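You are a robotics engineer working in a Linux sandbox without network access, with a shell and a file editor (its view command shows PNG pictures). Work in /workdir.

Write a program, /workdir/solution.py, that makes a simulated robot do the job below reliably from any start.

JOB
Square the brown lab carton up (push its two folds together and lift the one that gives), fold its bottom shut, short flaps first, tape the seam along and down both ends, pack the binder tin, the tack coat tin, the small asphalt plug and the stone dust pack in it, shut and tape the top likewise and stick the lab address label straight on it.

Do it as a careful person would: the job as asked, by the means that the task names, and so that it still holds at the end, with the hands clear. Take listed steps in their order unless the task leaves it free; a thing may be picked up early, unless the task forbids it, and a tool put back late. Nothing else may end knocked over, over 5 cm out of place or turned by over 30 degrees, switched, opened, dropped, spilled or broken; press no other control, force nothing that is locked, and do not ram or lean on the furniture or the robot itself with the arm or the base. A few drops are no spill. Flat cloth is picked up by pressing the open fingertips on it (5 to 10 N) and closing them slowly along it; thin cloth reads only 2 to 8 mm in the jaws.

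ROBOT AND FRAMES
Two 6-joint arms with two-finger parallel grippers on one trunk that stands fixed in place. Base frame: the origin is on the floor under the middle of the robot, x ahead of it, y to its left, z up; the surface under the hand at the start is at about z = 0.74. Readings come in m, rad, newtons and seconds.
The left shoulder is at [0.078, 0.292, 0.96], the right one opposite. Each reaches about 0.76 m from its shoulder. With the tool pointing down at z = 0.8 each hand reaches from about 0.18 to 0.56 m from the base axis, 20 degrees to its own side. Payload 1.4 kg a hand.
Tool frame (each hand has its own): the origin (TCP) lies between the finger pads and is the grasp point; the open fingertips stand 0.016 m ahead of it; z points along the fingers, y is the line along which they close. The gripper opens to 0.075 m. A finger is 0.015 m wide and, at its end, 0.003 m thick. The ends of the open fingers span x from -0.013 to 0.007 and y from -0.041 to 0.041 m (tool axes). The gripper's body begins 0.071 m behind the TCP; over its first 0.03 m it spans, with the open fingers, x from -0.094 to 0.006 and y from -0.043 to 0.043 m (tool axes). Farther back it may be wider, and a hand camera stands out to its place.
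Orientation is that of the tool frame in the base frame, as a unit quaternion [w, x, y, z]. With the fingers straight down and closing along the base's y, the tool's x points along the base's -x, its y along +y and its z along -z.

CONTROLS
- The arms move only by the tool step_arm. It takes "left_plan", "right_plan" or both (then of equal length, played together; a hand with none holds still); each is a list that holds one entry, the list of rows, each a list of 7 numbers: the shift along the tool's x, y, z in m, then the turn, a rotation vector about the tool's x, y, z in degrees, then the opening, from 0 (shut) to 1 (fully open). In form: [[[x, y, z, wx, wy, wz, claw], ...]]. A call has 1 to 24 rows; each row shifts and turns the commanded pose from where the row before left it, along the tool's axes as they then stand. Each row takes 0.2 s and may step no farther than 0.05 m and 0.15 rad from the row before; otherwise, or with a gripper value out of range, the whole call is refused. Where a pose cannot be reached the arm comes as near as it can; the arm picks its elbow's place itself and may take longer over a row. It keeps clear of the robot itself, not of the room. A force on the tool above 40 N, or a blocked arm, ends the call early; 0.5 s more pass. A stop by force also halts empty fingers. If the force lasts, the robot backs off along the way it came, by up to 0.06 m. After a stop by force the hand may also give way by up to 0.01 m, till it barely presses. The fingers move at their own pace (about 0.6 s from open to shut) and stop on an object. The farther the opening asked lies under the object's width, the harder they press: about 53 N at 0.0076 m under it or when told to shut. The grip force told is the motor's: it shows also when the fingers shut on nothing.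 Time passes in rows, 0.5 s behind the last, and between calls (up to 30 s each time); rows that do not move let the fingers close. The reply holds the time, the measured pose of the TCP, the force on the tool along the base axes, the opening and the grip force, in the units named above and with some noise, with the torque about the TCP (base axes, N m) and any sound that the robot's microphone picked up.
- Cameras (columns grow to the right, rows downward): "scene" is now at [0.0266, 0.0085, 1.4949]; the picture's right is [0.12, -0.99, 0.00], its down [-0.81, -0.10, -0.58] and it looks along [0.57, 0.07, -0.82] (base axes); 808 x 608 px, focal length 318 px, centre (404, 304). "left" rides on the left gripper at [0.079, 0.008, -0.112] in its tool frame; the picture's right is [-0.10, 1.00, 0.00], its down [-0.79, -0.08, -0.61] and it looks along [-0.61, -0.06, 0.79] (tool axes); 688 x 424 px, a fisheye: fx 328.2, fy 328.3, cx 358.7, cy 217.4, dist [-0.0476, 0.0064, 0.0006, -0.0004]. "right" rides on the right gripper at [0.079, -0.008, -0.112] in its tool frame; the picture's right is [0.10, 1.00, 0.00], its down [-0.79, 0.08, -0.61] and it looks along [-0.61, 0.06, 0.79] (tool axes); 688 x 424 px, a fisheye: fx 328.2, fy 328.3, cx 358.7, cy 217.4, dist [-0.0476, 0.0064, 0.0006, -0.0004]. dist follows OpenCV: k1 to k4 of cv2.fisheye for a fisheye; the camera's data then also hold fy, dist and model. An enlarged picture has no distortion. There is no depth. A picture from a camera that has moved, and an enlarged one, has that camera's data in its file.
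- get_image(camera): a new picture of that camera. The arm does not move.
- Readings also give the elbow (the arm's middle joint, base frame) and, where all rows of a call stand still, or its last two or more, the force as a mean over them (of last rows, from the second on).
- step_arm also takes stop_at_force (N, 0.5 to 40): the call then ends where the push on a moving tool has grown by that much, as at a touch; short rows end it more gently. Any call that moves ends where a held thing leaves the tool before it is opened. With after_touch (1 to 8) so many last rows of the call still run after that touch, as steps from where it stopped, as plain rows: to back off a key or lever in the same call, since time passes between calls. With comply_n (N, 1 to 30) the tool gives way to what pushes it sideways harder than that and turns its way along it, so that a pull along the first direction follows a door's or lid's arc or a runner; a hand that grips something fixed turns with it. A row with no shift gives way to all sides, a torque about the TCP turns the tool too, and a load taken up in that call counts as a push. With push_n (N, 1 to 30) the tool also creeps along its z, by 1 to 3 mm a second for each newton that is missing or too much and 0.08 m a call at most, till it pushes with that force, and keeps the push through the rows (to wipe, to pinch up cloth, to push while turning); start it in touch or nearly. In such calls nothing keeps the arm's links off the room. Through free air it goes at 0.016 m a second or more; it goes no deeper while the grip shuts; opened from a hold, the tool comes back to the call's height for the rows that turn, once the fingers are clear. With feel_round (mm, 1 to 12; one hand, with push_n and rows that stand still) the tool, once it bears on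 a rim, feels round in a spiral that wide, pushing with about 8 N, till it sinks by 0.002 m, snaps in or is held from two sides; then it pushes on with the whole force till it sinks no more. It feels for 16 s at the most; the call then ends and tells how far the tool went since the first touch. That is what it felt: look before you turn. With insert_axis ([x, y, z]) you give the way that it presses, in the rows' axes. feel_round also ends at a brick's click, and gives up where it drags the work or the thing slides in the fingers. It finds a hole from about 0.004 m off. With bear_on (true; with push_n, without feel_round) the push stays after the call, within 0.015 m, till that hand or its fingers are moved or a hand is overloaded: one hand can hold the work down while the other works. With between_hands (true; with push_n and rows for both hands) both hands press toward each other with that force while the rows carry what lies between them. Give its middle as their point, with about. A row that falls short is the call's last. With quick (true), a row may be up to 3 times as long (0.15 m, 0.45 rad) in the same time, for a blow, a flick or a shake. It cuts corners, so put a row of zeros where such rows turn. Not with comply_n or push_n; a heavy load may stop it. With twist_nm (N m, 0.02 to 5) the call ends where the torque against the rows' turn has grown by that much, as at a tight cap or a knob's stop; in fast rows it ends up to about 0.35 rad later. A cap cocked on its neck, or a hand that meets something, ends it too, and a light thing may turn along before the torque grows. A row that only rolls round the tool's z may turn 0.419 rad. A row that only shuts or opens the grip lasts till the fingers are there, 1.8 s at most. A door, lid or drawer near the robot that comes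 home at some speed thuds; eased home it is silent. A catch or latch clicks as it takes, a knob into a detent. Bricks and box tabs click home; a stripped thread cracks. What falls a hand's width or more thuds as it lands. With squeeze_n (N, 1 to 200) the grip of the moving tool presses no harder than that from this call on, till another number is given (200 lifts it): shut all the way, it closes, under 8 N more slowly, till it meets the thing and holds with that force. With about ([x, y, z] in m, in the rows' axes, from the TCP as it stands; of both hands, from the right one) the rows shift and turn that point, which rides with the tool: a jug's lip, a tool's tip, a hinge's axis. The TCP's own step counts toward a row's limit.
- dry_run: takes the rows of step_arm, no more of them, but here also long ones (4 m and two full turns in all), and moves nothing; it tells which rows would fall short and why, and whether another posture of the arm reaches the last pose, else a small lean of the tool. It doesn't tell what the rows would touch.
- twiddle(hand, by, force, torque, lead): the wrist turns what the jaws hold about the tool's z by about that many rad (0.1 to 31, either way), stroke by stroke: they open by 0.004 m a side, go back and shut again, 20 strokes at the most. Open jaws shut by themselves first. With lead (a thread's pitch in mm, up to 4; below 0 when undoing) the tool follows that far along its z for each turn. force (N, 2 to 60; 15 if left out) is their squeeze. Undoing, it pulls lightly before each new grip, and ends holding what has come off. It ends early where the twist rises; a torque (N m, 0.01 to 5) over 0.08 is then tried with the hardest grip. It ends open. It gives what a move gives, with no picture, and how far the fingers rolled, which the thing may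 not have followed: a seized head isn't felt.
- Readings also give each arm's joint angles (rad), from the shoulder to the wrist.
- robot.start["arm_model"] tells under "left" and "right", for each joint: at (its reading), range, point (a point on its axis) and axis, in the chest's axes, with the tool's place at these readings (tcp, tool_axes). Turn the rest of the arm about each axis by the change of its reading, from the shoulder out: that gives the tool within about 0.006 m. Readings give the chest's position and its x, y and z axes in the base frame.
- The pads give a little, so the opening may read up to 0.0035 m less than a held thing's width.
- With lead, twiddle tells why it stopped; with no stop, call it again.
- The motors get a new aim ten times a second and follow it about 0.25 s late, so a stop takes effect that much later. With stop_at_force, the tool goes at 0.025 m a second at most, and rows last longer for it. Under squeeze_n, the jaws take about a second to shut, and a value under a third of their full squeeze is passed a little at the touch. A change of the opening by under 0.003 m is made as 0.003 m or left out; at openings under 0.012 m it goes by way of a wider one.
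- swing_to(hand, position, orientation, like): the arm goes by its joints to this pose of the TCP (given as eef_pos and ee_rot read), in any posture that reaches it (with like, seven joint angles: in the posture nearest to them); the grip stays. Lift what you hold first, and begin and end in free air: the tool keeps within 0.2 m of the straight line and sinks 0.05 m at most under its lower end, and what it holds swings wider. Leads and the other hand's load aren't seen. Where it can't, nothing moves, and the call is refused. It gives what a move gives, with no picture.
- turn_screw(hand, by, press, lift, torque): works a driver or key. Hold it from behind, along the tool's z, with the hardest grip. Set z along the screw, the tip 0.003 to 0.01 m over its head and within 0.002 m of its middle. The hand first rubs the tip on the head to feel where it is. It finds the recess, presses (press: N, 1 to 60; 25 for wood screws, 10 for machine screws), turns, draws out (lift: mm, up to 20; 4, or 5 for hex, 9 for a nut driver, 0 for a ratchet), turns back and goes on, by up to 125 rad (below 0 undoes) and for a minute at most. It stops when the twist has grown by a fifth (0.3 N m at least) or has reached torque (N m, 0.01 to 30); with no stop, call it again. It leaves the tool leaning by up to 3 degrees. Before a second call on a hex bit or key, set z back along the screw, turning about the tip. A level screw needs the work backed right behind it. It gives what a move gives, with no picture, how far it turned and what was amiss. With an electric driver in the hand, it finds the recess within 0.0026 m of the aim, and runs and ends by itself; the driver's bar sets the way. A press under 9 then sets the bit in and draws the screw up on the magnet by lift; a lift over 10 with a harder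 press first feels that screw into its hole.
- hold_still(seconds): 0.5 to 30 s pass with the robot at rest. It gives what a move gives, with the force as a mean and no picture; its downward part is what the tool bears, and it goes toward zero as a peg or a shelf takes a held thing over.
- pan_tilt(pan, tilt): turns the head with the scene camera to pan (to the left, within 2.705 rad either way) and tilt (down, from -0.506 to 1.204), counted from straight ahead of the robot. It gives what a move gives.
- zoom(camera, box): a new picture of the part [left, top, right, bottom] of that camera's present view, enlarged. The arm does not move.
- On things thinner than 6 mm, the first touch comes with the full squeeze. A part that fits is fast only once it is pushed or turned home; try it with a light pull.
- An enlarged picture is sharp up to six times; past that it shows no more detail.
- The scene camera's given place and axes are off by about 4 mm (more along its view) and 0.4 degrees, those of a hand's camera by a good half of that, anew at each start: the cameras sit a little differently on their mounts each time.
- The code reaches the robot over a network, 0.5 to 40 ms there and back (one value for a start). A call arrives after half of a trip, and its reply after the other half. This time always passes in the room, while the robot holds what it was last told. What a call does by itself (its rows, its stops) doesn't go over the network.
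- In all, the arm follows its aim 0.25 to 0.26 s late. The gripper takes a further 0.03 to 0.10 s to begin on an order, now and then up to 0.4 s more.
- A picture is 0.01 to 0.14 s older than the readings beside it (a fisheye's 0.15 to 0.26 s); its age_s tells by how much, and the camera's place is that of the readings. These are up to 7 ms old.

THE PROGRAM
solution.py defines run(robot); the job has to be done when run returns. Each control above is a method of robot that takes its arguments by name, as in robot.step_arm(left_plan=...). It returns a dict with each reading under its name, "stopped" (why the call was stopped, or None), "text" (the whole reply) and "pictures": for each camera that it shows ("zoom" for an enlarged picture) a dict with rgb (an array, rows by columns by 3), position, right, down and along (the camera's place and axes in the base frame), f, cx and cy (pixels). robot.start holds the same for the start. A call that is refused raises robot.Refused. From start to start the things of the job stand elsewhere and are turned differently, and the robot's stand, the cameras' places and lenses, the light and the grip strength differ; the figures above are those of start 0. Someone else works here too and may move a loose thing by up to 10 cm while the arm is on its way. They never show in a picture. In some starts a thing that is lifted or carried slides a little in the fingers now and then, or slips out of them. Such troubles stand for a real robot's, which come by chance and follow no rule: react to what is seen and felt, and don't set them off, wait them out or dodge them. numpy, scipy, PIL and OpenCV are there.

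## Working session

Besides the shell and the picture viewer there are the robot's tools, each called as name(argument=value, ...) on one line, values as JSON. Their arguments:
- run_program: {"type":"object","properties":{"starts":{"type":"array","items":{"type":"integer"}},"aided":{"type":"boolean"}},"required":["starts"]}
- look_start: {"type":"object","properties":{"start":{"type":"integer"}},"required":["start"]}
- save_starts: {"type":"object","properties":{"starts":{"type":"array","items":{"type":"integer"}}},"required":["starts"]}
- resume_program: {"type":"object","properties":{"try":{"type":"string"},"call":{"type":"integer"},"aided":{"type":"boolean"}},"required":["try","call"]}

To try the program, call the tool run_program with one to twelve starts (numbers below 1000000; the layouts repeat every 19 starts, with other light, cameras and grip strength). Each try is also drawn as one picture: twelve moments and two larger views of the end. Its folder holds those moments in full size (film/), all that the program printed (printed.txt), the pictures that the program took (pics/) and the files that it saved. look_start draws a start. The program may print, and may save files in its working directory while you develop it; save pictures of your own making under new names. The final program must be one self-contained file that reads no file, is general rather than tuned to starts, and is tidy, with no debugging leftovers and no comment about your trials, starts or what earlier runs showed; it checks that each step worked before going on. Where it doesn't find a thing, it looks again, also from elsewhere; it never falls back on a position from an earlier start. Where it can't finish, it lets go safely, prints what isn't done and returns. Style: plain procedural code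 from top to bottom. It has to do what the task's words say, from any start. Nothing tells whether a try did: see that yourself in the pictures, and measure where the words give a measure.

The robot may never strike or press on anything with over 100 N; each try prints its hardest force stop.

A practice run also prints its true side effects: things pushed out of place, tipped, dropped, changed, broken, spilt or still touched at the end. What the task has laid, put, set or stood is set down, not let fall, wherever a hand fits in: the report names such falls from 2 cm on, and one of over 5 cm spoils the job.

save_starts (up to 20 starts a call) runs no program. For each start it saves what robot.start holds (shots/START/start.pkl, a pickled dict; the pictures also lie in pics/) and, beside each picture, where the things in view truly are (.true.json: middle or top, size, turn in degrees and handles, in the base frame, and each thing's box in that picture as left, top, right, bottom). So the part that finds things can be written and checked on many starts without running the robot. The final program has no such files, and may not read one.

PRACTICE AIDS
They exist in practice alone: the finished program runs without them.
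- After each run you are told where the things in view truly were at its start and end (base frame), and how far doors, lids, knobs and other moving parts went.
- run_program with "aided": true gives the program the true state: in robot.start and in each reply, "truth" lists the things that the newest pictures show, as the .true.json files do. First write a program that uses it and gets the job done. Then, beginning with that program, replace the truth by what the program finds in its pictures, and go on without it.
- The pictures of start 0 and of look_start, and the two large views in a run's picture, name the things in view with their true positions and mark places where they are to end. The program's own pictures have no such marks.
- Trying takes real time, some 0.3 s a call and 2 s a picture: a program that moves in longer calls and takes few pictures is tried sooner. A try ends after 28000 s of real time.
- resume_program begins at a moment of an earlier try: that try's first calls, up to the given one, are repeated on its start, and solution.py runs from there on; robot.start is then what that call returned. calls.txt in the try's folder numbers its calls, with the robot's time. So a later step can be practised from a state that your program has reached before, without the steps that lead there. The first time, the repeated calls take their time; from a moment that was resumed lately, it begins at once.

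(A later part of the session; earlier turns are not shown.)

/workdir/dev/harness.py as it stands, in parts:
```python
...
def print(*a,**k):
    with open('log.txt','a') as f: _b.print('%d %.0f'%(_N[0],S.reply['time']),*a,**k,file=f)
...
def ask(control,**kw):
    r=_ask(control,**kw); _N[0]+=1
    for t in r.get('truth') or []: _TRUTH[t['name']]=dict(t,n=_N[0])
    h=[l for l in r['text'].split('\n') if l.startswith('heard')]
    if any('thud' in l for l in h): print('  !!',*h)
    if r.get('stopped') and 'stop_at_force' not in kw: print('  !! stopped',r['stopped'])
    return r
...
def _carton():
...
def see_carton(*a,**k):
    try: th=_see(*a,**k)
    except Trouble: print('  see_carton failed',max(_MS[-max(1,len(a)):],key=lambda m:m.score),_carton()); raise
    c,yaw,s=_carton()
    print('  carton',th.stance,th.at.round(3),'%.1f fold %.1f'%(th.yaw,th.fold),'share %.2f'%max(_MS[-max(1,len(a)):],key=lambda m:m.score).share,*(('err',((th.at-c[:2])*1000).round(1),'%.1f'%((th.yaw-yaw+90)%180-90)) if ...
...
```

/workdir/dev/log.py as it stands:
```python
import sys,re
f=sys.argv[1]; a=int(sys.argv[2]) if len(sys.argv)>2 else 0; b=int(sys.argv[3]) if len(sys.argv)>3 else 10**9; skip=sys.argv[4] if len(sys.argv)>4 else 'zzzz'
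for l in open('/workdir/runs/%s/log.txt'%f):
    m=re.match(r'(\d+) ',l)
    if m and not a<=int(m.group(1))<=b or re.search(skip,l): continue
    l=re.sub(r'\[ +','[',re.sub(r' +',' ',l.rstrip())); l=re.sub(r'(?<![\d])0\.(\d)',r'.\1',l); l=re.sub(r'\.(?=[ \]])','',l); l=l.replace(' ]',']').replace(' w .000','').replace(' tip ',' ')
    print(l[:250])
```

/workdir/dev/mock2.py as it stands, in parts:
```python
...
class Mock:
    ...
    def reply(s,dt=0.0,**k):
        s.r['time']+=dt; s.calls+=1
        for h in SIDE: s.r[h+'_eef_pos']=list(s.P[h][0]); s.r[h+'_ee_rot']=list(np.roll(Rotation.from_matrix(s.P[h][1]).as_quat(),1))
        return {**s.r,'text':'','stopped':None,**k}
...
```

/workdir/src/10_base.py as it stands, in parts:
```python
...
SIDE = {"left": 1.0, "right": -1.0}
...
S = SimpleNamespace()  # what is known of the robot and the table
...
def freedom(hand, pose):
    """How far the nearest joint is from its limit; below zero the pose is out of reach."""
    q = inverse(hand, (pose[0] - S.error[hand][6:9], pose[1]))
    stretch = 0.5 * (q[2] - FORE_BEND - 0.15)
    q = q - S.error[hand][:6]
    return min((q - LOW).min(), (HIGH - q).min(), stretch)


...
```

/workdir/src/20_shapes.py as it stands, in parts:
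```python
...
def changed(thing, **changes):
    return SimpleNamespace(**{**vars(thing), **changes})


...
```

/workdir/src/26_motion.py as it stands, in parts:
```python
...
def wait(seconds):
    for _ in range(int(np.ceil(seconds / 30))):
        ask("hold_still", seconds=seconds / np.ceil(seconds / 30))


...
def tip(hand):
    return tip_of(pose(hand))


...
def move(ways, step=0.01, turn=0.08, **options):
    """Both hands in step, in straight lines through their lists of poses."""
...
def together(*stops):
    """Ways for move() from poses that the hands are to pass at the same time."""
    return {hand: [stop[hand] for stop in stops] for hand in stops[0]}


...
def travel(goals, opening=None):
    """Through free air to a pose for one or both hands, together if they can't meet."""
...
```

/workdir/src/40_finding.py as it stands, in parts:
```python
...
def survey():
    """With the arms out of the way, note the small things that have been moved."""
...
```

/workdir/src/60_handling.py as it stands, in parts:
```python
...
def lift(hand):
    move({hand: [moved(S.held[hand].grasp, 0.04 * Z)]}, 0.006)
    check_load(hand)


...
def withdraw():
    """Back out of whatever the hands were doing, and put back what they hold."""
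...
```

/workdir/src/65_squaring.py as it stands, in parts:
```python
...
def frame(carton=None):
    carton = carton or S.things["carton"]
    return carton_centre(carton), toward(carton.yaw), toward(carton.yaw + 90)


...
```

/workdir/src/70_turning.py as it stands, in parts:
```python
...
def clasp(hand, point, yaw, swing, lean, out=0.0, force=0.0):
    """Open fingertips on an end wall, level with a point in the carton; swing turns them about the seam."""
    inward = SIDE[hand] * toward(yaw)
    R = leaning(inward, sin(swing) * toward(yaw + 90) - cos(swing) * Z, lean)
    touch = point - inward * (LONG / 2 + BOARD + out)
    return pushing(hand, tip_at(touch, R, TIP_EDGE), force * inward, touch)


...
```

```bash
cd /workdir; ls runs/077_start28/pics/*.png | sed 's/.*\///' | tr '\n' ' ' | tail -c 700; python3 - <<'E'
from PIL import Image
import glob
fs=sorted(glob.glob('/workdir/runs/077_start28/pics/*_scene.png'))[-21:]
print([f[-13:] for f in fs])
ims=[Image.open(f).convert('RGB').crop((290,170,650,450)).resize((720,560),Image.LANCZOS) for f in (fs[4],fs[5],fs[6],fs[8])]
W=Image.new('RGB',(1440,1120))
for k,i in enumerate(ims): W.paste(i,(720*(k%2),560*(k//2)))
W.save('/tmp/s.png')
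E
```

```text
2_scene.png 103_zoom.png 104_scene.png 105_zoom.png 106_scene.png 107_zoom.png 110_zoom.png 121_scene.png 122_zoom.png 124_zoom.png 144_scene.png 146_scene.png 148_scene.png 150_scene.png 152_scene.png 154_scene.png 156_scene.png 158_scene.png 160_scene.png 162_scene.png 166_scene.png 168_scene.png 171_scene.png 172_zoom.png 183_scene.png 184_zoom.png 185_zoom.png 186_scene.png 187_zoom.png 188_zoom.png 191_scene.png 193_scene.png 195_scene.png 197_scene.png 199_scene.png 201_scene.png 203_scene.png 205_scene.png 207_scene.png 209_scene.png 211_scene.png 213_scene.png 215_scene.png 217_scene.png 219_scene.png 221_scene.png 223_scene.png 225_scene.png 227_scene.png 228_zoom.png 229_scene.png ['186_scene.png', '191_scene.png', '193_scene.png', '195_scene.png', '197_scene.png', '199_scene.png', '201_scene.png', '203_scene.png', '205_scene.png', '207_scene.png', '209_scene.png', '211_scene.png', '213_scene.png', '215_scene.png', '217_scene.png', '219_scene.png', '221_scene.png', '223_scene.png', '225_scene.png', '227_scene.png', '229_scene.png']
```

View /tmp/s.png

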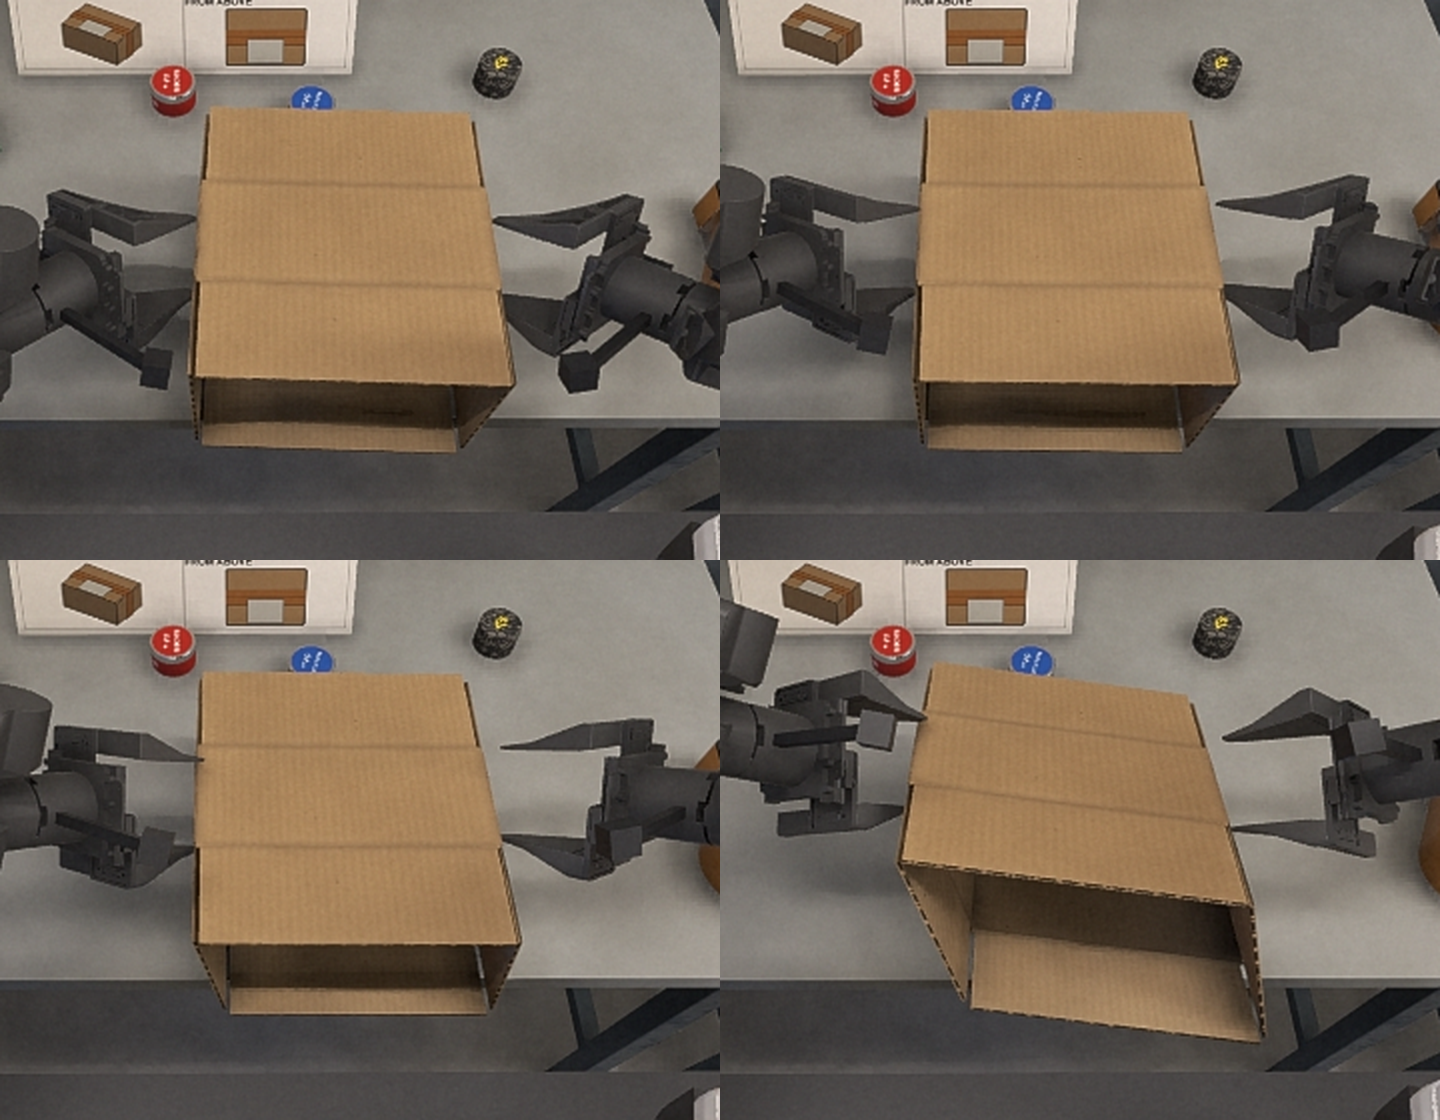

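```bash
cd /workdir; cat dev/build.sh; cat > dev/x1.py <<'E'
def state(tag):
    ask('get_image',camera='scene'); c,yaw,s=_carton()
    print('   ',tag,*['%s %s F%s'%(h[0],tip(h),np.round(S.reply[h+'_force'])) for h in SIDE],'|',s.split(' bot')[0],None if yaw is None else round(yaw,1))
    return c,yaw
def test():
    survey(); carton=see_carton(); centre,u,v=frame(carton); yaw=carton.yaw
    for lean,swing,force,opening in TRIALS:
        print('trial',lean,swing,force,opening)
        try:
            def hands(up=0,out=0,f=0): return {h:clasp(h,centre+up*Z,yaw,swing,lean,out,f) for h in SIDE}
            print('   free',[round(freedom(h,p),2) for h,p in hands(0,0,force).items()])
            travel(hands(0,0.035),opening)
            move(together(hands(0,0.01),hands()),0.008); state('touch')
            move(together(hands(0,0,force)),0.008); state('press')
            move(together(hands(0.035,0,force)),0.012); state('lift')
            wait(4); state('held')
            move(together(hands(0,0,force)),0.008)
            move(together(hands(0,0,force/2),hands(),hands(0,0.035)),0.008); c,y=state('free')
            if c is not None: centre[:2]=c[:2]; yaw=y; S.things['carton']=changed(carton,at=c[:2],yaw=y)
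        except Trouble as t:
            print('   trouble',t); withdraw()
E
dev/build.sh dev "FINE={'carry_carton':4}; RESUME=('077_start28',5); TRIALS=[(50,62,12,OPEN),(44,62,12,OPEN),(36,62,12,OPEN),(44,62,16,OPEN),(36,62,18,OPEN),(44,62,12,0.0),(44,30,12,OPEN),(44,62,8,OPEN)]; ONLY=[('test','test')]; exec(open('/workdir/dev/x1.py').read())"
```

```text
#!/bin/bash
# build.sh        -> self-contained solution.py
# build.sh dev X  -> the same with dev/harness.py appended (X = python lines to add)
cd /workdir; cat src/[0-9]*.py > solution.py
if [ "$1" = dev ]; then { echo; echo "$2"; cat dev/harness.py; } >> solution.py; fi
python3 -m py_compile solution.py && wc -l solution.py
1893 solution.py
```

resume_program(try="077_start28", call=163, aided=true)

```text
start 28: the program ran to its end; ended at 356 s after 103 calls; force stops 0; side effects: none; picture: runs/078_start28/film.png
truly, at the start (base frame, m): binder tin middle [0.692, 0.063, 0.758], turned -178.0 degrees; brown lab carton inside top [0.415, 0.135, 0.828], turned -90.0 degrees; tack coat tin middle [0.658, -0.103, 0.758], turned 163.0 degrees; small asphalt plug middle [0.718, -0.337, 0.759], turned -10.0 degrees; stone dust pack middle [0.635, 0.306, 0.757], turned -151.0 degrees; lab address label middle [0.455, 0.38, 0.815], turned -90.0 degrees; brown lab carton left bottom flap middle [0.37, 0.175, 0.749], turned to 0.0 degrees (shut 90.0, open 0.0); brown lab carton front bottom flap middle [0.366, 0.135, 0.742], turned to 0.0 degrees (shut 90.0, open 0.0); brown lab carton left wall middle [0.46, 0.175, 0.749], turned to 2.0 degrees (shut 90.0, open 0.0); label feeder middle [0.481, 0.38, 0.777], turned -90.0 degrees; brown lab carton left top flap middle [0.55, 0.175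, 0.749], turned to 0.0 degrees (shut 90.0, open 0.0); brown lab carton front top flap middle [0.554, 0.135, 0.742], turned to 0.0 degrees (shut 90.0, open 0.0); brown lab carton back bottom flap middle [0.366, -0.035, 0.752], turned to 0.0 degrees (shut 90.0, open 0.0); brown lab carton back wall middle [0.46, -0.035, 0.752], turned to 178.0 degrees (shut 90.0, open 0.0); red tape gun middle [0.466, -0.271, 0.769], turned 10.0 degrees; brown lab carton right bottom flap middle [0.37, -0.075, 0.745], turned to -0.0 degrees (shut 90.0, open 0.0)
truly, at the end (base frame, m): brown lab carton middle [0.407, -0.085, 0.742], turned -88.0 degrees; binder tin middle [0.692, 0.063, 0.758], turned -178.0 degrees; brown lab carton inside top [0.362, -0.087, 0.828], turned -88.0 degrees; tack coat tin middle [0.658, -0.103, 0.758], turned 163.0 degrees; small asphalt plug middle [0.718, -0.337, 0.759], turned -10.0 degrees; stone dust pack middle [0.635, 0.306, 0.757], turned -151.0 degrees; lab address label middle [0.455, 0.38, 0.815], turned -90.0 degrees; red tape gun middle [0.375, -0.584, 0.769], turned 36.0 degrees; brown lab carton right bottom flap middle [0.322, -0.218, 0.828], turned to -0.0 degrees (shut 90.0, open 0.0); label feeder middle [0.481, 0.38, 0.777], turned -90.0 degrees; brown lab carton right wall middle [0.412, -0.214, 0.829], turned to 88.6 degrees (shut 90.0, open 0.0)
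truly, parts that move: brown lab carton left bottom flap turns from 90 (shut) to 0 (open) degrees: 0 at the start, -1.1 to 0 on the way, -1.1 at the end; brown lab carton front bottom flap turns from 90 (shut) to 0 (open) degrees: 0 at the start, 0 to 5.4 on the way, 1.1 at the end; brown lab carton left wall turns from 90 (shut) to 0 (open) degrees: 2 at the start, 2 to 135 on the way, 88.6 at the end; brown lab carton left top flap turns from 90 (shut) to 0 (open) degrees: 0 at the start, 0 to 2.8 on the way, 1 at the end; brown lab carton front top flap turns from 90 (shut) to 0 (open) degrees: 0 at the start, 0 to 0 on the way, 0 at the end; brown lab carton back bottom flap turns from 90 (shut) to 0 (open) degrees: 0 at the start, 0 to 1 on the way, 0.9 at the end; brown lab carton back wall turns from 90 (shut) to 0 (open) degrees: 178 at the start, 45 to 178 on the way, 91.4 at the end; brown lab carton right bottom flap turns from 90 (shut) to 0 (open) degrees: -0 at the start, -0 to 0.3 on the way, -0 at the end
```

```bash
cd /workdir; python3 dev/log.py 078_start28 163 1000 'seen scene'
```

```text
163 224 == step 50 test cpu 1
166 224 carton lying [.386 -.106] -90.1 fold 93.2 share .96 wall 94 bot -,0,0,- top -,0,-,-
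166 224 trial 50 62 12 .075
166 224 free [np.float64(.05), np.float64(.3)]
171 233 touch l [.391 .03 .827] F[-0 2 1] r [.392 -.242 .828] F[-1 2 5] | L[.386 .025 .829] R[.381 -.229 .829] wall 93 -91.2
173 235 press l [.388 .026 .829] F[-0 8 0] r [.387 -.237 .825] F[0 -9 -0] | L[.387 .025 .829] R[.379 -.228 .829] wall 90 -91.9
175 236 lift l [.39 .026 .861] F[4 11 -8] r [.386 -.237 .858] F[2 -9 -4] | L[.387 .025 .829] R[.379 -.229 .829] wall 90 -91.9
177 241 held l [.39 .026 .861] F[1 11 -2] r [.386 -.237 .858] F[0 -11 -3] | L[.387 .025 .829] R[.379 -.229 .829] wall 90 -91.9
180 245 free l [.39 .063 .824] F[2 -2 2] r [.389 -.274 .824] F[0 2 -0] | L[.387 .025 .829] R[.379 -.229 .829] wall 90 -91.9
180 245 trial 44 62 12 .075
180 245 free [np.float64(.07), np.float64(.29)]
183 248 touch l [.391 .033 .827] F[-0 1 3] r [.385 -.237 .828] F[-1 -4 4] | L[.388 .028 .829] R[.38 -.225 .829] wall 90 -91.9
185 250 press l [.389 .029 .829] F[-1 13 -2] r [.382 -.233 .826] F[-0 -8 -5] | L[.388 .028 .829] R[.378 -.225 .829] wall 89 -92.4
187 251 lift l [.39 .03 .858] F[2 10 -8] r [.379 -.232 .858] F[2 -10 -5] | L[.388 .029 .858] R[.376 -.224 .86] wall 89 -92.8
189 256 held l [.39 .03 .858] F[2 11 -3] r [.379 -.232 .858] F[1 -11 -3] | L[.388 .029 .858] R[.376 -.224 .86] wall 89 -92.8
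192 260 free l [.394 .066 .826] F[1 -1 -3] r [.382 -.27 .825] F[1 -2 4] | L[.389 .029 .829] R[.377 -.225 .829] wall 90 -92.8
192 260 trial 36 62 12 .075
192 260 free [np.float64(.11), np.float64(.21)]
195 263 touch l [.394 .036 .826] F[-2 3 -1] r [.382 -.233 .828] F[-1 -2 2] | L[.389 .031 .829] R[.378 -.222 .829] wall 90 -92.6
197 264 press l [.392 .032 .828] F[2 12 1] r [.379 -.229 .827] F[1 -7 -4] | L[.389 .032 .829] R[.377 -.222 .829] wall 89 -92.8
199 266 lift l [.39 .033 .856] F[-0 10 -7] r [.377 -.229 .859] F[1 -9 -3] | L[.387 .032 .856] R[.375 -.221 .86] wall 88 -92.8
201 270 held l [.39 .033 .856] F[2 11 -3] r [.377 -.229 .859] F[0 -9 -2] | L[.387 .032 .856] R[.375 -.221 .86] wall 88 -92.8
204 275 free l [.397 .069 .824] F[2 -1 -2] r [.379 -.265 .823] F[0 1 -0] | L[.39 .031 .829] R[.378 -.222 .829] wall 89 -92.8
204 275 trial 44 62 16 .075
204 275 free [np.float64(.09), np.float64(.28)]
207 277 touch l [.394 .038 .826] F[-0 1 1] r [.383 -.232 .828] F[0 -1 1] | L[.39 .032 .829] R[.378 -.221 .829] wall 89 -92.8
209 279 press l [.391 .034 .829] F[0 15 -4] r [.377 -.226 .827] F[-1 -16 3] | L[.391 .034 .829] R[.375 -.219 .829] wall 89 -93.7
211 281 lift l [.391 .035 .86] F[2 16 -6] r [.377 -.225 .859] F[0 -13 -6] | L[.39 .035 .859] R[.375 -.219 .859] wall 89 -93.5
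213 285 held l [.391 .035 .86] F[2 14 -3] r [.377 -.225 .859] F[-0 -14 -3] | L[.39 .035 .859] R[.375 -.219 .859] wall 89 -93.5
216 290 free l [.398 .072 .824] F[1 -2 -2] r [.378 -.264 .825] F[0 2 -3] | L[.392 .034 .829] R[.376 -.219 .829] wall 89 -93.7
216 290 trial 36 62 18 .075
216 290 free [np.float64(.14), np.float64(.19)]
219 293 touch l [.397 .041 .827] F[-2 0 -1] r [.381 -.229 .829] F[0 -1 2] | L[.392 .035 .829] R[.376 -.218 .829] wall 89 -93.7
221 295 press l [.393 .036 .829] F[1 16 2] r [.376 -.222 .826] F[1 -17 -4] | L[.392 .036 .829] R[.377 -.217 .829] wall 89 -93.5
223 296 lift l [.392 .037 .856] F[3 15 -4] r [.374 -.222 .86] F[0 -11 -6] | L[.391 .037 .855] R[.373 -.216 .86] wall 88 -94.2
225 301 held l [.392 .037 .856] F[1 15 -3] r [.374 -.222 .86] F[-1 -12 -2] | L[.391 .037 .855] R[.373 -.216 .86] wall 88 -94.2
228 306 free l [.401 .074 .824] F[1 -1 -4] r [.376 -.261 .825] F[1 2 -2] | L[.395 .037 .829] R[.376 -.217 .829] wall 90 -94.4
228 306 trial 44 62 12 .0
228 306 free [np.float64(.15), np.float64(.25)]
231 308 touch l [.4 .043 .827] F[-1 1 2] r [.38 -.226 .828] F[0 -1 2] | L[.395 .037 .829] R[.377 -.216 .829] wall 90 -94.2
233 310 press l [.398 .039 .828] F[1 10 -3] r [.376 -.222 .827] F[-1 -13 3] | L[.395 .039 .829] R[.375 -.214 .829] wall 90 -94.6
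235 311 lift l [.396 .04 .857] F[4 10 -7] r [.375 -.221 .86] F[0 -8 -6] | L[.394 .039 .856] R[.373 -.214 .86] wall 93 -94.8
237 316 held l [.396 .04 .857] F[1 10 -3] r [.375 -.221 .86] F[-1 -11 -3] | L[.394 .039 .857] R[.373 -.213 .86] wall 93 -94.9
240 320 free l [.403 .078 .825] F[1 -3 -6] r [.377 -.259 .825] F[0 2 -1] | L[.395 .036 .828] R[.372 -.217 .829] wall 94 -95.3
240 320 trial 44 30 12 .075
240 320 free [np.float64(.3), np.float64(.5)]
243 324 touch l [.397 .044 .825] F[-1 0 1] r [.374 -.227 .825] F[1 -3 -1] | L[.396 .038 .828] R[.373 -.214 .829] wall 94 -95.3
245 326 press l [.396 .039 .828] F[2 12 -2] r [.37 -.221 .825] F[-0 -13 -1] | L[.402 .037 .829] R[.369 -.214 .829] wall 92 -97.6
247 327 lift l [.39 .04 .854] F[2 10 -5] r [.368 -.22 .86] F[0 -8 -5] | L[.392 .038 .839] R[.368 -.213 .862] wall 82 -95.6
249 331 held l [.389 .039 .854] F[0 10 -3] r [.368 -.22 .86] F[-1 -7 -1] | L[.391 .038 .839] R[.368 -.213 .863] wall 82 -95.3
252 336 free l [.402 .076 .822] F[0 -1 -2] r [.37 -.26 .825] F[-1 2 1] | L[.397 .039 .826] R[.405 -.214 .825] wall 73 -88.3
252 336 trial 44 62 8 .075
252 336 free [np.float64(.06), np.float64(.34)]
255 340 touch l [.402 .049 .828] F[-2 3 -3] r [.412 -.225 .829] F[-0 -2 2] | L[.399 .043 .828] R[.42 -.21 .828] wall 83 -85.4
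257 341 press l [.398 .044 .828] F[-1 8 3] r [.408 -.22 .828] F[0 -7 -2] | L[.396 .043 .829] R[.414 -.21 .829] wall 88 -86.0
259 342 lift l [.398 .045 .858] F[2 6 -5] r [.407 -.219 .859] F[1 -6 -3] | L[.396 .043 .858] R[.407 -.211 .855] wall 89 -87.6
261 347 held l [.398 .045 .858] F[1 7 -3] r [.407 -.219 .859] F[1 -8 -2] | L[.396 .043 .858] R[.407 -.211 .855] wall 89 -87.6
264 351 free l [.401 .081 .824] F[0 -1 -1] r [.409 -.256 .825] F[-1 0 -3] | L[.398 .043 .829] R[.409 -.211 .829] wall 89 -87.6
264 351 == end
266 356 (array([.404, -.084, .829]), np.float64(-87.61739282669471), 'L[.398 .043 .829] R[.409 -.211 .829] wall 89 bot -1,-0,1,1 top 1,0,-,-')
```

```bash
cd /workdir; sed -i 's/wait(4); state(.held.)/pass/; s/; state(.touch.)//' dev/x1.py; dev/build.sh dev "FINE={'carry_carton':4}; RESUME=('077_start28',5); TRIALS=[(44,62,12,OPEN),(50,62,12,OPEN),(44,62,12,OPEN),(50,62,12,OPEN),(47,62,12,OPEN),(56,62,10,OPEN),(44,30,12,OPEN),(38,62,12,OPEN),(44,30,12,OPEN),(38,62,12,OPEN),(36,30,12,OPEN),(36,0,12,OPEN),(44,0,12,OPEN),(60,0,10,OPEN)]; ONLY=[('test','test')]; exec(open('/workdir/dev/x1.py').read())"
```

```text
1893 solution.py
```

resume_program(try="077_start28", call=163, aided=true)

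```text
start 28: the program ran to its end; ended at 380 s after 133 calls; force stops 0; side effects: none; picture: runs/079_start28/film.png
truly, at the start (base frame, m): binder tin middle [0.692, 0.063, 0.758], turned -178.0 degrees; brown lab carton inside top [0.415, 0.135, 0.828], turned -90.0 degrees; tack coat tin middle [0.658, -0.103, 0.758], turned 163.0 degrees; small asphalt plug middle [0.718, -0.337, 0.759], turned -10.0 degrees; stone dust pack middle [0.635, 0.306, 0.757], turned -151.0 degrees; lab address label middle [0.455, 0.38, 0.815], turned -90.0 degrees; brown lab carton left bottom flap middle [0.37, 0.175, 0.749], turned to 0.0 degrees (shut 90.0, open 0.0); brown lab carton front bottom flap middle [0.366, 0.135, 0.742], turned to 0.0 degrees (shut 90.0, open 0.0); brown lab carton left wall middle [0.46, 0.175, 0.749], turned to 2.0 degrees (shut 90.0, open 0.0); label feeder middle [0.481, 0.38, 0.777], turned -90.0 degrees; brown lab carton left top flap middle [0.55, 0.175, 0.749], turned to 0.0 degrees (shut 90.0, open 0.0); brown lab carton front top flap middle [0.554, 0.135, 0.742], turned to 0.0 degrees (shut 90.0, open 0.0); brown lab carton back bottom flap middle [0.366, -0.035, 0.752], turned to 0.0 degrees (shut 90.0, open 0.0); brown lab carton back wall middle [0.46, -0.035, 0.752], turned to 178.0 degrees (shut 90.0, open 0.0); red tape gun middle [0.466, -0.271, 0.769], turned 10.0 degrees; brown lab carton right bottom flap middle [0.37, -0.075, 0.745], turned to -0.0 degrees (shut 90.0, open 0.0)
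truly, at the end (base frame, m): binder tin middle [0.692, 0.063, 0.758], turned -178.0 degrees; tack coat tin middle [0.658, -0.103, 0.758], turned 163.0 degrees; small asphalt plug middle [0.718, -0.337, 0.759], turned -10.0 degrees; stone dust pack middle [0.635, 0.306, 0.757], turned -151.0 degrees; lab address label middle [0.455, 0.38, 0.815], turned -90.0 degrees; red tape gun middle [0.375, -0.584, 0.769], turned 36.0 degrees; label feeder middle [0.481, 0.38, 0.777], turned -90.0 degrees; brown lab carton right bottom flap middle [0.277, -0.175, 0.828], turned to 0.0 degrees (shut 90.0, open 0.0); brown lab carton right wall middle [0.365, -0.191, 0.829], turned to 88.4 degrees (shut 90.0, open 0.0)
truly, parts that move: brown lab carton left bottom flap turns from 90 (shut) to 0 (open) degrees: 0 at the start, 0 to 0 on the way, -0 at the end; brown lab carton front bottom flap turns from 90 (shut) to 0 (open) degrees: 0 at the start, 0 to 0.7 on the way, 0.6 at the end; brown lab carton left wall turns from 90 (shut) to 0 (open) degrees: 2 at the start, 2 to 93.6 on the way, 88.4 at the end; brown lab carton left top flap turns from 90 (shut) to 0 (open) degrees: 0 at the start, 0 to 1.1 on the way, 1 at the end; brown lab carton front top flap turns from 90 (shut) to 0 (open) degrees: 0 at the start, 0 to 0 on the way, 0 at the end; brown lab carton back bottom flap turns from 90 (shut) to 0 (open) degrees: 0 at the start, 0 to 0 on the way, 0 at the end; brown lab carton back wall turns from 90 (shut) to 0 (open) degrees: 178 at the start, 86.4 to 178 on the way, 91.6 at the end; brown lab carton right bottom flap turns from 90 (shut) to 0 (open) degrees: -0 at the start, -0 to -0 on the way, 0 at the end
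```

```bash
cd /workdir; python3 dev/log.py 079_start28 163 1000 'seen scene|free'
```

```text
163 224 == step 50 test cpu 0
166 224 carton lying [.386 -.106] -90.1 fold 93.2 share .96 wall 94 bot -,0,0,- top -,0,-,-
166 224 trial 44 62 12 .075
172 235 press l [.389 .025 .83] F[3 11 -8] r [.387 -.237 .827] F[0 -13 -2] | L[.387 .025 .829] R[.381 -.229 .829] wall 90 -91.5
174 236 lift l [.386 .026 .854] F[1 11 -4] r [.383 -.235 .859] F[2 -12 -6] | L[.383 .025 .836] R[.377 -.227 .86] wall 84 -91.5
177 241 trial 50 62 12 .075
181 245 press l [.389 .027 .829] F[-0 13 5] r [.386 -.236 .826] F[1 -12 2] | L[.388 .026 .829] R[.384 -.228 .829] wall 89 -91.0
183 246 lift l [.39 .027 .861] F[3 11 -3] r [.385 -.236 .859] F[1 -9 -3] | L[.389 .026 .829] R[.381 -.227 .829] wall 90 -91.9
186 251 trial 44 62 12 .075
190 255 press l [.39 .031 .829] F[1 13 -2] r [.382 -.231 .828] F[-0 -10 -3] | L[.389 .03 .829] R[.38 -.224 .829] wall 90 -92.1
192 256 lift l [.391 .032 .857] F[3 11 -5] r [.379 -.23 .86] F[1 -10 -4] | L[.39 .031 .856] R[.377 -.223 .86] wall 89 -93.0
195 261 trial 50 62 12 .075
199 265 press l [.39 .034 .829] F[0 11 0] r [.378 -.228 .827] F[-1 -10 4] | L[.391 .033 .829] R[.377 -.22 .829] wall 90 -93.3
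201 266 lift l [.391 .035 .862] F[2 13 -8] r [.378 -.227 .86] F[-1 -12 -8] | L[.392 .034 .829] R[.375 -.219 .829] wall 90 -93.9
204 271 trial 47 62 12 .075
208 275 press l [.393 .038 .828] F[-1 11 5] r [.374 -.224 .826] F[-0 -10 0] | L[.393 .037 .829] R[.374 -.216 .829] wall 90 -94.4
210 277 lift l [.394 .038 .862] F[2 9 -4] r [.374 -.223 .86] F[1 -8 -4] | L[.394 .037 .829] R[.371 -.215 .841] wall 87 -95.3
213 281 trial 56 62 10 .075
217 286 press l [.4 .042 .829] F[2 8 -2] r [.372 -.219 .827] F[-1 -11 1] | L[.401 .04 .829] R[.372 -.212 .829] wall 90 -96.7
219 287 lift l [.401 .043 .861] F[4 7 -4] r [.372 -.219 .86] F[-0 -8 -5] | L[.402 .041 .829] R[.371 -.211 .829] wall 90 -97.1
222 291 trial 44 30 12 .075
226 297 press l [.402 .044 .828] F[5 11 -3] r [.369 -.215 .826] F[-0 -11 -2] | L[.403 .043 .829] R[.368 -.208 .829] wall 90 -98.0
228 298 lift l [.4 .046 .857] F[1 11 -2] r [.365 -.214 .859] F[-0 -9 -3] | L[.4 .044 .857] R[.365 -.207 .86] wall 89 -98.0
231 302 trial 38 62 12 .075
235 308 press l [.406 .046 .829] F[-0 11 2] r [.371 -.213 .829] F[-2 -11 3] | L[.404 .046 .829] R[.369 -.206 .829] wall 89 -98.0
237 309 lift l [.405 .048 .859] F[3 9 -5] r [.369 -.212 .859] F[0 -9 -4] | L[.403 .047 .858] R[.366 -.204 .858] wall 89 -98.5
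240 313 trial 44 30 12 .075
244 318 press l [.405 .05 .826] F[2 10 -1] r [.365 -.208 .826] F[-0 -12 -1] | L[.406 .049 .829] R[.366 -.201 .829] wall 90 -99.2
246 319 lift l [.404 .051 .858] F[6 9 -4] r [.363 -.208 .859] F[-2 -9 -3] | L[.404 .05 .86] R[.363 -.201 .86] wall 90 -99.4
249 324 trial 38 62 12 .075
253 329 press l [.408 .052 .83] F[3 7 -3] r [.367 -.206 .828] F[-2 -9 -4] | L[.406 .052 .829] R[.364 -.199 .829] wall 90 -99.6
255 330 lift l [.407 .053 .859] F[3 10 -3] r [.367 -.205 .861] F[-0 -12 -8] | L[.404 .053 .858] R[.364 -.198 .86] wall 89 -99.2
258 335 trial 36 30 12 .075
262 340 press l [.407 .055 .829] F[4 10 -0] r [.363 -.202 .826] F[-1 -11 0] | L[.405 .055 .829] R[.363 -.196 .829] wall 89 -99.6
264 342 lift l [.405 .056 .857] F[2 10 -5] r [.36 -.201 .859] F[-5 -9 1] | L[.402 .055 .856] R[.361 -.195 .861] wall 88 -99.4
267 346 trial 36 0 12 .075
271 350 press l [.403 .058 .826] F[7 10 -3] r [.359 -.199 .825] F[1 -13 -4] | L[.405 .057 .829] R[.363 -.193 .829] wall 89 -99.6
273 352 lift l [.402 .059 .858] F[-0 8 -2] r [.359 -.199 .858] F[-3 -9 -2] | L[.403 .057 .861] R[.362 -.193 .862] wall 89 -99.4
276 356 trial 44 0 12 .075
280 360 press l [.404 .061 .825] F[5 10 -1] r [.36 -.197 .826] F[-0 -10 -3] | L[.407 .06 .829] R[.363 -.19 .829] wall 89 -100.1
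282 361 lift l [.403 .062 .857] F[6 11 -4] r [.358 -.196 .859] F[-1 -9 -4] | L[.405 .06 .861] R[.362 -.19 .862] wall 89 -99.9
285 366 trial 60 0 10 .075
289 370 press l [.407 .063 .828] F[2 8 -0] r [.359 -.195 .828] F[-2 -9 -1] | L[.409 .061 .829] R[.362 -.188 .829] wall 89 -100.8
291 372 lift l [.408 .064 .86] F[4 8 -2] r [.36 -.195 .861] F[0 -11 -3] | L[.409 .062 .829] R[.362 -.188 .829] wall 89 -100.7
294 376 == end
296 380 (array([.386, -.063, .829]), np.float64(-100.78626129036721), 'L[.409 .061 .829] R[.362 -.188 .829] wall 88 bot -0,0,0,1 top 1,0,-0,-')
```

```bash
cd /workdir
cat dev/mock2.py dev/mock_stubs.py; cat src/65_squaring.py
```

```text
"""kinematic mock of the real program: python3 dev/mock2.py 0 1 2 ... ; perception is replaced by the truth"""
import sys,glob,pickle,time,traceback,collections,numpy as np
sys.path.insert(0,'/workdir/dev')
from layouts import truth
np.set_printoptions(precision=3,suppress=True,linewidth=200)
for f in sorted(glob.glob('/workdir/src/[0-9]*.py')): exec(compile(open(f).read(),f,'exec'))
NAMES={'gun':'red tape gun','label':'lab address label'}
class Mock:
    class Refused(Exception): pass
    def __init__(s,n):
        s.start=pickle.load(open(f'/workdir/shots/{n}/start.pkl','rb')); s.T=truth(n)
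        f=f'/workdir/runs/070_start{n}/b.pkl'
        if n in(4,8,13,17): s.T.update({t['name']:t for t in pickle.load(open(f,'rb'))['truth']})
        if n==15: s.T['red tape gun']=dict(centre=[0.37,-0.275,0.769],yaw=10)
        s.r={k:v for k,v in s.start.items() if k not in('pictures','truth')}; s.P={h:read_pose(s.r,h) for h in SIDE}; s.low={}; s.calls=0; s.pics=0
    def reply(s,dt=0.0,**k):
        s.r['time']+=dt; s.calls+=1
        for h in SIDE: s.r[h+'_eef_pos']=list(s.P[h][0]); s.r[h+'_ee_rot']=list(np.roll(Rotation.from_matrix(s.P[h][1]).as_quat(),1))
        return {**s.r,'text':'','stopped':None,**k}
    def mark(s,what,value):
        names=[f.name for f in traceback.extract_stack() if '/src/' in f.filename and f.name not in('run','attempt','play','ask','move','shift','travel','<listcomp>','park','settle','grip')]
        key=('/'.join(names[-2:]),what)
        s.low[key]=min(s.low.get(key,1),value)
    def step_arm(s,**kw):
        pl={h:kw[h+'_plan'][0] for h in SIDE if h+'_plan' in kw}; n=len(next(iter(pl.values())))
        assert all(len(r)==n for r in pl.values()) and 1<=n<=24
        for i in range(n):
            for h,rows in pl.items():
                r=np.array(rows[i]); assert np.linalg.norm(r[:3])<=0.05 and np.linalg.norm(np.radians(r[3:6]))<=0.15 and 0<=r[6]<=1
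                p,R=s.P[h]; s.P[h]=(p+R@r[:3],R@turned(np.radians(r[3:6]))); s.r[h+'_grip_width']=max(0.075*r[6],s.between(h))
                if CHECK and (i%2 or i==n-1):
                    s.mark(h+' limit',0.4*freedom(h,s.P[h])+0.004); pts,rad,_=arm_cloud(h,s.P[h],s.r[h+'_grip_width']+0.008*(s.between(h)>0))
                    s.mark(h+' body',(gaps(stacked(BODY),pts)-rad).min())
                    for name,th in S.things.items():
                        if name!='carton' and name not in [l.name for l in S.held.values() if l]: s.mark(h+' '+name,(gaps(stacked(shape(name,th)),pts)-rad).min())
            if CHECK and (i%2 or i==n-1): s.mark('arms',between_arms(s.P))
        return s.reply(0.2*n+0.5,stopped='touch' if 'stop_at_force' in kw else None)
    def between(s,h): return 0.0
    def hold_still(s,seconds): return s.reply(seconds)
    def pan_tilt(s,pan,tilt): return s.reply(1)
    def swing_to(s,hand,position,orientation):
        s.P[hand]=(np.array(position),Rotation.from_quat(np.roll(orientation,-1)).as_matrix()); return s.reply(1)
def photo(camera): S.robot.pics+=1
def close_up(*a): S.robot.pics+=1
def corrected(p,e): return p
def solve_errors(ref,pics): return S.error,S.things['poster'],['left','right']*10
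def look_round():
    park(); T=S.robot.T; t=T['brown lab carton inside']; a=t['yaw']; at=(np.array(t['top'])+0.0445*toward(a+90)+0.085*toward(a))[:2]
    front,mid=TABLES[S.robot.n]; S.table=np.array([front,front+0.7,mid-0.7,mid+0.7]); S.overview=None
    S.things={'poster':SimpleNamespace(at=np.array([front+0.46,mid]),yaw=0.0,lean=30.0),'carton':SimpleNamespace(at=at,yaw=a,stance='lying',fold=2.0,upper=(0,0,0,0),lower=(0,0,0,0))}
    for n in('gun','label',*ITEMS):
        t=T[NAMES.get(n,n)]; note(n,SimpleNamespace(at=np.array(t['centre'][:2]),yaw=t['yaw']+90*(n=='label')))
TABLES=pickle.load(open('/workdir/dev/tables.pkl','rb'))
exec(open('/workdir/dev/mock_stubs.py').read())
CHECK='-q' not in sys.argv
if __name__=='__main__':
  for n in [int(a) for a in sys.argv[1:] if a.isdigit()] or range(19):
    M=Mock(n); M.n=n; t0=time.process_time()
    try: run(M)
    except Exception: print(''.join(traceback.format_exc().splitlines(True)[-7:]))
    print(f"== {n}: t={M.r['time']:.0f} calls={M.calls} pics={M.pics} cpu={time.process_time()-t0:.1f}",'; '.join(f'{a} {b} {v*1000:.0f}' for (a,b),v in M.low.items() if v<0.003))
def survey(): park()
def seen_from_head(name,guess): S.robot.pics+=1; return changed(guess)
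def spot(hand,name): S.robot.pics+=1; return S.things[name]
def see_carton(*g): S.robot.pics+=1; return note('carton',g[0] if g else S.things['carton'])
def regauge_gun(): S.robot.pics+=1
_pb=press_between
def press_between(poses,force): _pb(poses,0 if force<14 else force)
_clasp=clasp
def check_load(hand): pass
_take=take
def take(hand,name,grasp,opening,size,*a):
    S.robot.between=lambda h: size if h==hand else 0.0
    _take(hand,name,grasp,opening,size,*a)
_put=put_down
def put_down(hand,t): _put(hand,t); S.robot.between=lambda h:0.0
_Trouble=Trouble
SOFT=('missed','not between','did not stick','not cut','far enough')
import re as _re
def soften(fname):
    import inspect
    src=inspect.getsource(globals()[fname])
    for w in SOFT: src=_re.sub(r'raise Trouble\(f?"[^"]*%s[^"]*"\)'%w,'pass',src)
    exec(compile(src,'/src/'+fname,'exec'),globals())
for n_ in('break_folds','carry_carton','tape_seam','fold_short_flaps'): soften(n_)
_choose=choose
def choose(options,measure,what,enough=0.012,least=0.0):
    o,free=roomiest(options,measure,enough)
    if free<min(enough,0.008) or VERB: print('   choose',what,round(free*1000),brief(o) if VERB else '')
    if free<least: raise Trouble('no room to '+what)
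    return o
VERB='-v' in sys.argv
def brief(o):
    if isinstance(o,SimpleNamespace): return '(%.2f %.2f %.0f)'%(*o.at[:2],o.yaw)
    if isinstance(o,np.ndarray): return str(o.round(3)) if o.ndim==1 else 'z'+str(o[:,2].round(2))
    if isinstance(o,(tuple,list)): return '['+' '.join(map(brief,o))+']'
    return str(o)
def attempt(step,*a):
    t=time.process_time(); t0=S.reply['time']; step(*a)
    if VERB: print(step.__name__,*a,'cpu %.1f sim %.0f'%(time.process_time()-t,S.reply['time']-t0))
    return True
STEPS=[(w,globals()[f.__name__],*a) for w,f,*a in STEPS]
# ---------------------------------------------------------------- squaring the carton

def frame(carton=None):
    carton = carton or S.things["carton"]
    return carton_centre(carton), toward(carton.yaw), toward(carton.yaw + 90)


def fold_poses(carton, back=0.0):
    """Shut fingertips at the two folds of the lying carton, which is how it is pushed open."""
    centre, u, v = frame(carton)
    corner = (LONG / 2 + BOARD + SHORT / 2 * cos(carton.fold) + back) * u
    steep, upright = ramp(carton.fold, 55, 85), tool(carton.yaw + 90)
    low, high = TABLE + 0.006 + 0.007 * steep, TABLE + 0.005 + SHORT * sin(carton.fold) - 0.007 * steep
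    return {"left": tip_at(level(centre - corner, low), rot(v, -40 - 18 * ramp(carton.fold, 88, 115)) @ upright, -0.003 * Y),
            "right": tip_at(level(centre + corner, high), rot(v, 30) @ upright, 0.003 * Y)}


def drag_flat_carton():
    """Slide the flat carton, with a fingertip of each hand on it, to where both folds can be reached."""
    def measures(place):
        yield spacing("carton", place)
        world = obstacles(["carton", "table"])
        yield from (room(hand, pose, world, 0) for hand, pose in fold_poses(place, 0.02).items())

    for _ in range(4):
        survey()
        carton = see_carton()
        front = max(0.31, S.table[0] + 0.11)
        place = choose([changed(carton, at=np.array([front + dx, y]), yaw=-90.0) for dx, y in
                        product((0, 0.02, -0.015), (-0.1, -0.12, -0.08, -0.14, -0.06, -0.04))], measures, "open the carton", 0.02)
        if apart(carton.at, place.at) < 0.02 and abs(carton.yaw - place.yaw) < 5:
            return
        ways = [[changed(carton, at=carton.at + (place.at - carton.at) * s ** np.array([a, b]), yaw=carton.yaw + (place.yaw - carton.yaw) * s ** c)
                 for s in np.linspace(0, 1, 9)] for a, b, c in product((1, 0.5, 2), repeat=3)]
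        way, _ = roomiest(ways, lambda way: (spacing("carton", stop) for stop in way[1:]), min(0.012, spacing("carton", carton)))

        def tips(stop, height):
            return {hand: tip_at(level(stop.at, TABLE + height) - 0.11 * side * toward(stop.yaw),
                                 tool(stop.yaw + 90 - 25 * side, 20 * ramp(stop.at[0], 0.3, 0.45)))
                    for hand, side in SIDE.items()}

        travel(tips(carton, 0.05), 0.0)
        if apart(see_carton().at, carton.at) > 0.02:
            continue
        move(together(tips(carton, 0.03), tips(carton, 0.004)), 0.005)
        move(together(*(tips(stop, 0.004) for stop in way)))
        for _ in range(3):
            move({hand: [moved(S.aim[hand], level(goal[0] - pose(hand)[0], 0).clip(-0.02, 0.02))] for hand, goal in tips(place, 0).items()})
        move(together(tips(note("carton", place), 0.012), tips(place, 0.06)), 0.015)
    raise Trouble("the flat carton would not slide")


def break_folds(carton):
    """Push the two folds of the flat carton together and lift the right one until it gives."""
    _, u, _ = frame(carton)
    outside = fold_poses(carton, 0.015)
    travel({hand: moved(pose, 0.04 * Z) for hand, pose in outside.items()}, 0.0)
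    if apart(see_carton().at, carton.at) > 0.01:
        raise Trouble("the carton has been moved")
    move(together({hand: moved(pose, 0.012 * Z) for hand, pose in outside.items()}))
    move(together({hand: moved(pose, -0.016 * Z) for hand, pose in outside.items()}), 0.003)
    heights = {"left": tip("left")[2] + 0.002, "right": tip("right")[2] + 0.008}
    outside = {hand: moved(pose, (heights[hand] - tip_of(pose)[2]) * Z) for hand, pose in outside.items()}
    move(together({hand: moved(pose, 0.003 * Z) for hand, pose in outside.items()}))
    settle(outside)
    for _ in range(6):
        move({hand: [moved(S.aim[hand], 0.0045 * side * u + 0.7 * (heights[hand] - tip(hand)[2]) * Z)] for hand, side in SIDE.items()})
    held = {hand: (tip(hand) - 0.016 * outside[hand][1][:, 2], outside[hand][1]) for hand in SIDE}
    span = np.linalg.norm(tip("right") - tip("left"))
    if abs(span - LONG - SHORT - 0.008) > 0.012:
        raise Trouble("the fingertips missed the carton's folds")
    for force, up in ((4, 0), (8, 0), (10, 0.015), (10, 0.035), (14, 0.035), (17, 0.035), (20, 0.035), (23, 0.035)):
        poses = {"left": held["left"], "right": moved(held["right"], up * Z)}
        press_between(poses, force)
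        if np.linalg.norm(tip("right") - tip("left")) < span - 0.006:
            return held
    raise Trouble("the carton's folds did not give")


def press_between(poses, force):
    way = unit(tip_of(poses["right"]) - tip_of(poses["left"]))
    move({hand: [pushing(hand, poses[hand], SIDE[hand] * force * way - (hand == "left") * Z)] for hand in SIDE}, 0.008)


def refolded(carton, fold, slide=0.0):
    """The lying carton opened to another angle about its left fold, and slid to the right."""
    along = SHORT / 2 * (cos(fold) - cos(carton.fold)) + slide
    return changed(carton, at=carton.at + along * toward(carton.yaw)[:2], fold=fold)


def bend_open(carton, errors):
    """Lead the upper fold on its arc past square, since the carton springs back. While it stands
    square it is pushed to the right, which gives the left hand room to lean away."""
    slide = np.clip(refolded(carton, 90).at[1] + 0.09, 0, 0.08)

    def poses(fold, share, back=0.0):
        nominal = fold_poses(refolded(carton, fold, share * slide), back)
        return {hand: moved(nominal[hand], errors[hand]) for hand in SIDE}

    for fold in (20, 30, 45, 60, 75, 88):
        if fold > carton.fold:
            press_between(poses(fold, 0), np.interp(fold, (45, 60, 75), (11, 7, 4)))
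    for fold in (88, 100, 110, 119):
        press_between(poses(fold, 1), 4)
    wait(12)
    move(together(*(poses(fold, 1) for fold in (108, 96, 84, 74))))
    move(together({hand: moved(pose, 0.02 * Z) for hand, pose in poses(74, 1, 0.035).items()}))
    note("carton", refolded(carton, 76.0, slide))


def lean_over(carton):
    """A fingertip on the upper wall leans the carton over as far as it goes; then it springs back to square."""
    def poses(fold, force, up=0.0, back=0.002):
        leant = refolded(carton, fold)
        point = level(leant.at, TABLE + 2 * BOARD + SHORT * sin(fold) + up) + (SHORT / 2 * cos(fold) + 0.08) * toward(carton.yaw)
        return {"left": fold_poses(leant, back + 0.07 * ramp(fold, 98, 125))["left"],
                "right": pushing("right", tip_at(point, tool(carton.yaw + 90)), -force * Z)}

    travel({hand: moved(pose, 0.015 * Z) for hand, pose in poses(carton.fold, 0, 0.02, 0.03).items()}, 0.0)
    move(together(poses(carton.fold, 0, 0.004), poses(carton.fold, 4)), 0.006)
    move(together(*(poses(fold, 5) for fold in np.linspace(carton.fold, 137, 9)[1:])), 0.008)
    wait(25)
    move(together(*(poses(fold, 2, back=0.03) for fold in (130, 120, 110, 100, 90)), poses(88, 0, 0.04, 0.04)))
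    note("carton", refolded(carton, 90.0))


def square_carton():
    for _ in range(5):
        survey()
        known = S.things["carton"]
        carton = see_carton(known, *(refolded(known, fold) for fold in (FLAT, 30.0, 55.0, 80.0)))
        if carton.fold > 84:
            return
        if carton.fold > 70:
            lean_over(carton)
        elif carton.fold < 25:
            note("carton", refolded(carton, FLAT))
            drag_flat_carton()
            carton = S.things["carton"]
            held, nominal = break_folds(carton), fold_poses(carton)
            bend_open(carton, {hand: held[hand][0] - nominal[hand][0] for hand in SIDE})
        else:
            travel({hand: moved(pose, 0.015 * Z) for hand, pose in fold_poses(carton, 0.03).items()}, 0.0)
            move(together(fold_poses(carton, 0.004)), 0.005)
            bend_open(carton, dict.fromkeys(SIDE, np.zeros(3)))
        park()
        wait(3)
    raise Trouble("the carton does not stay square")
```

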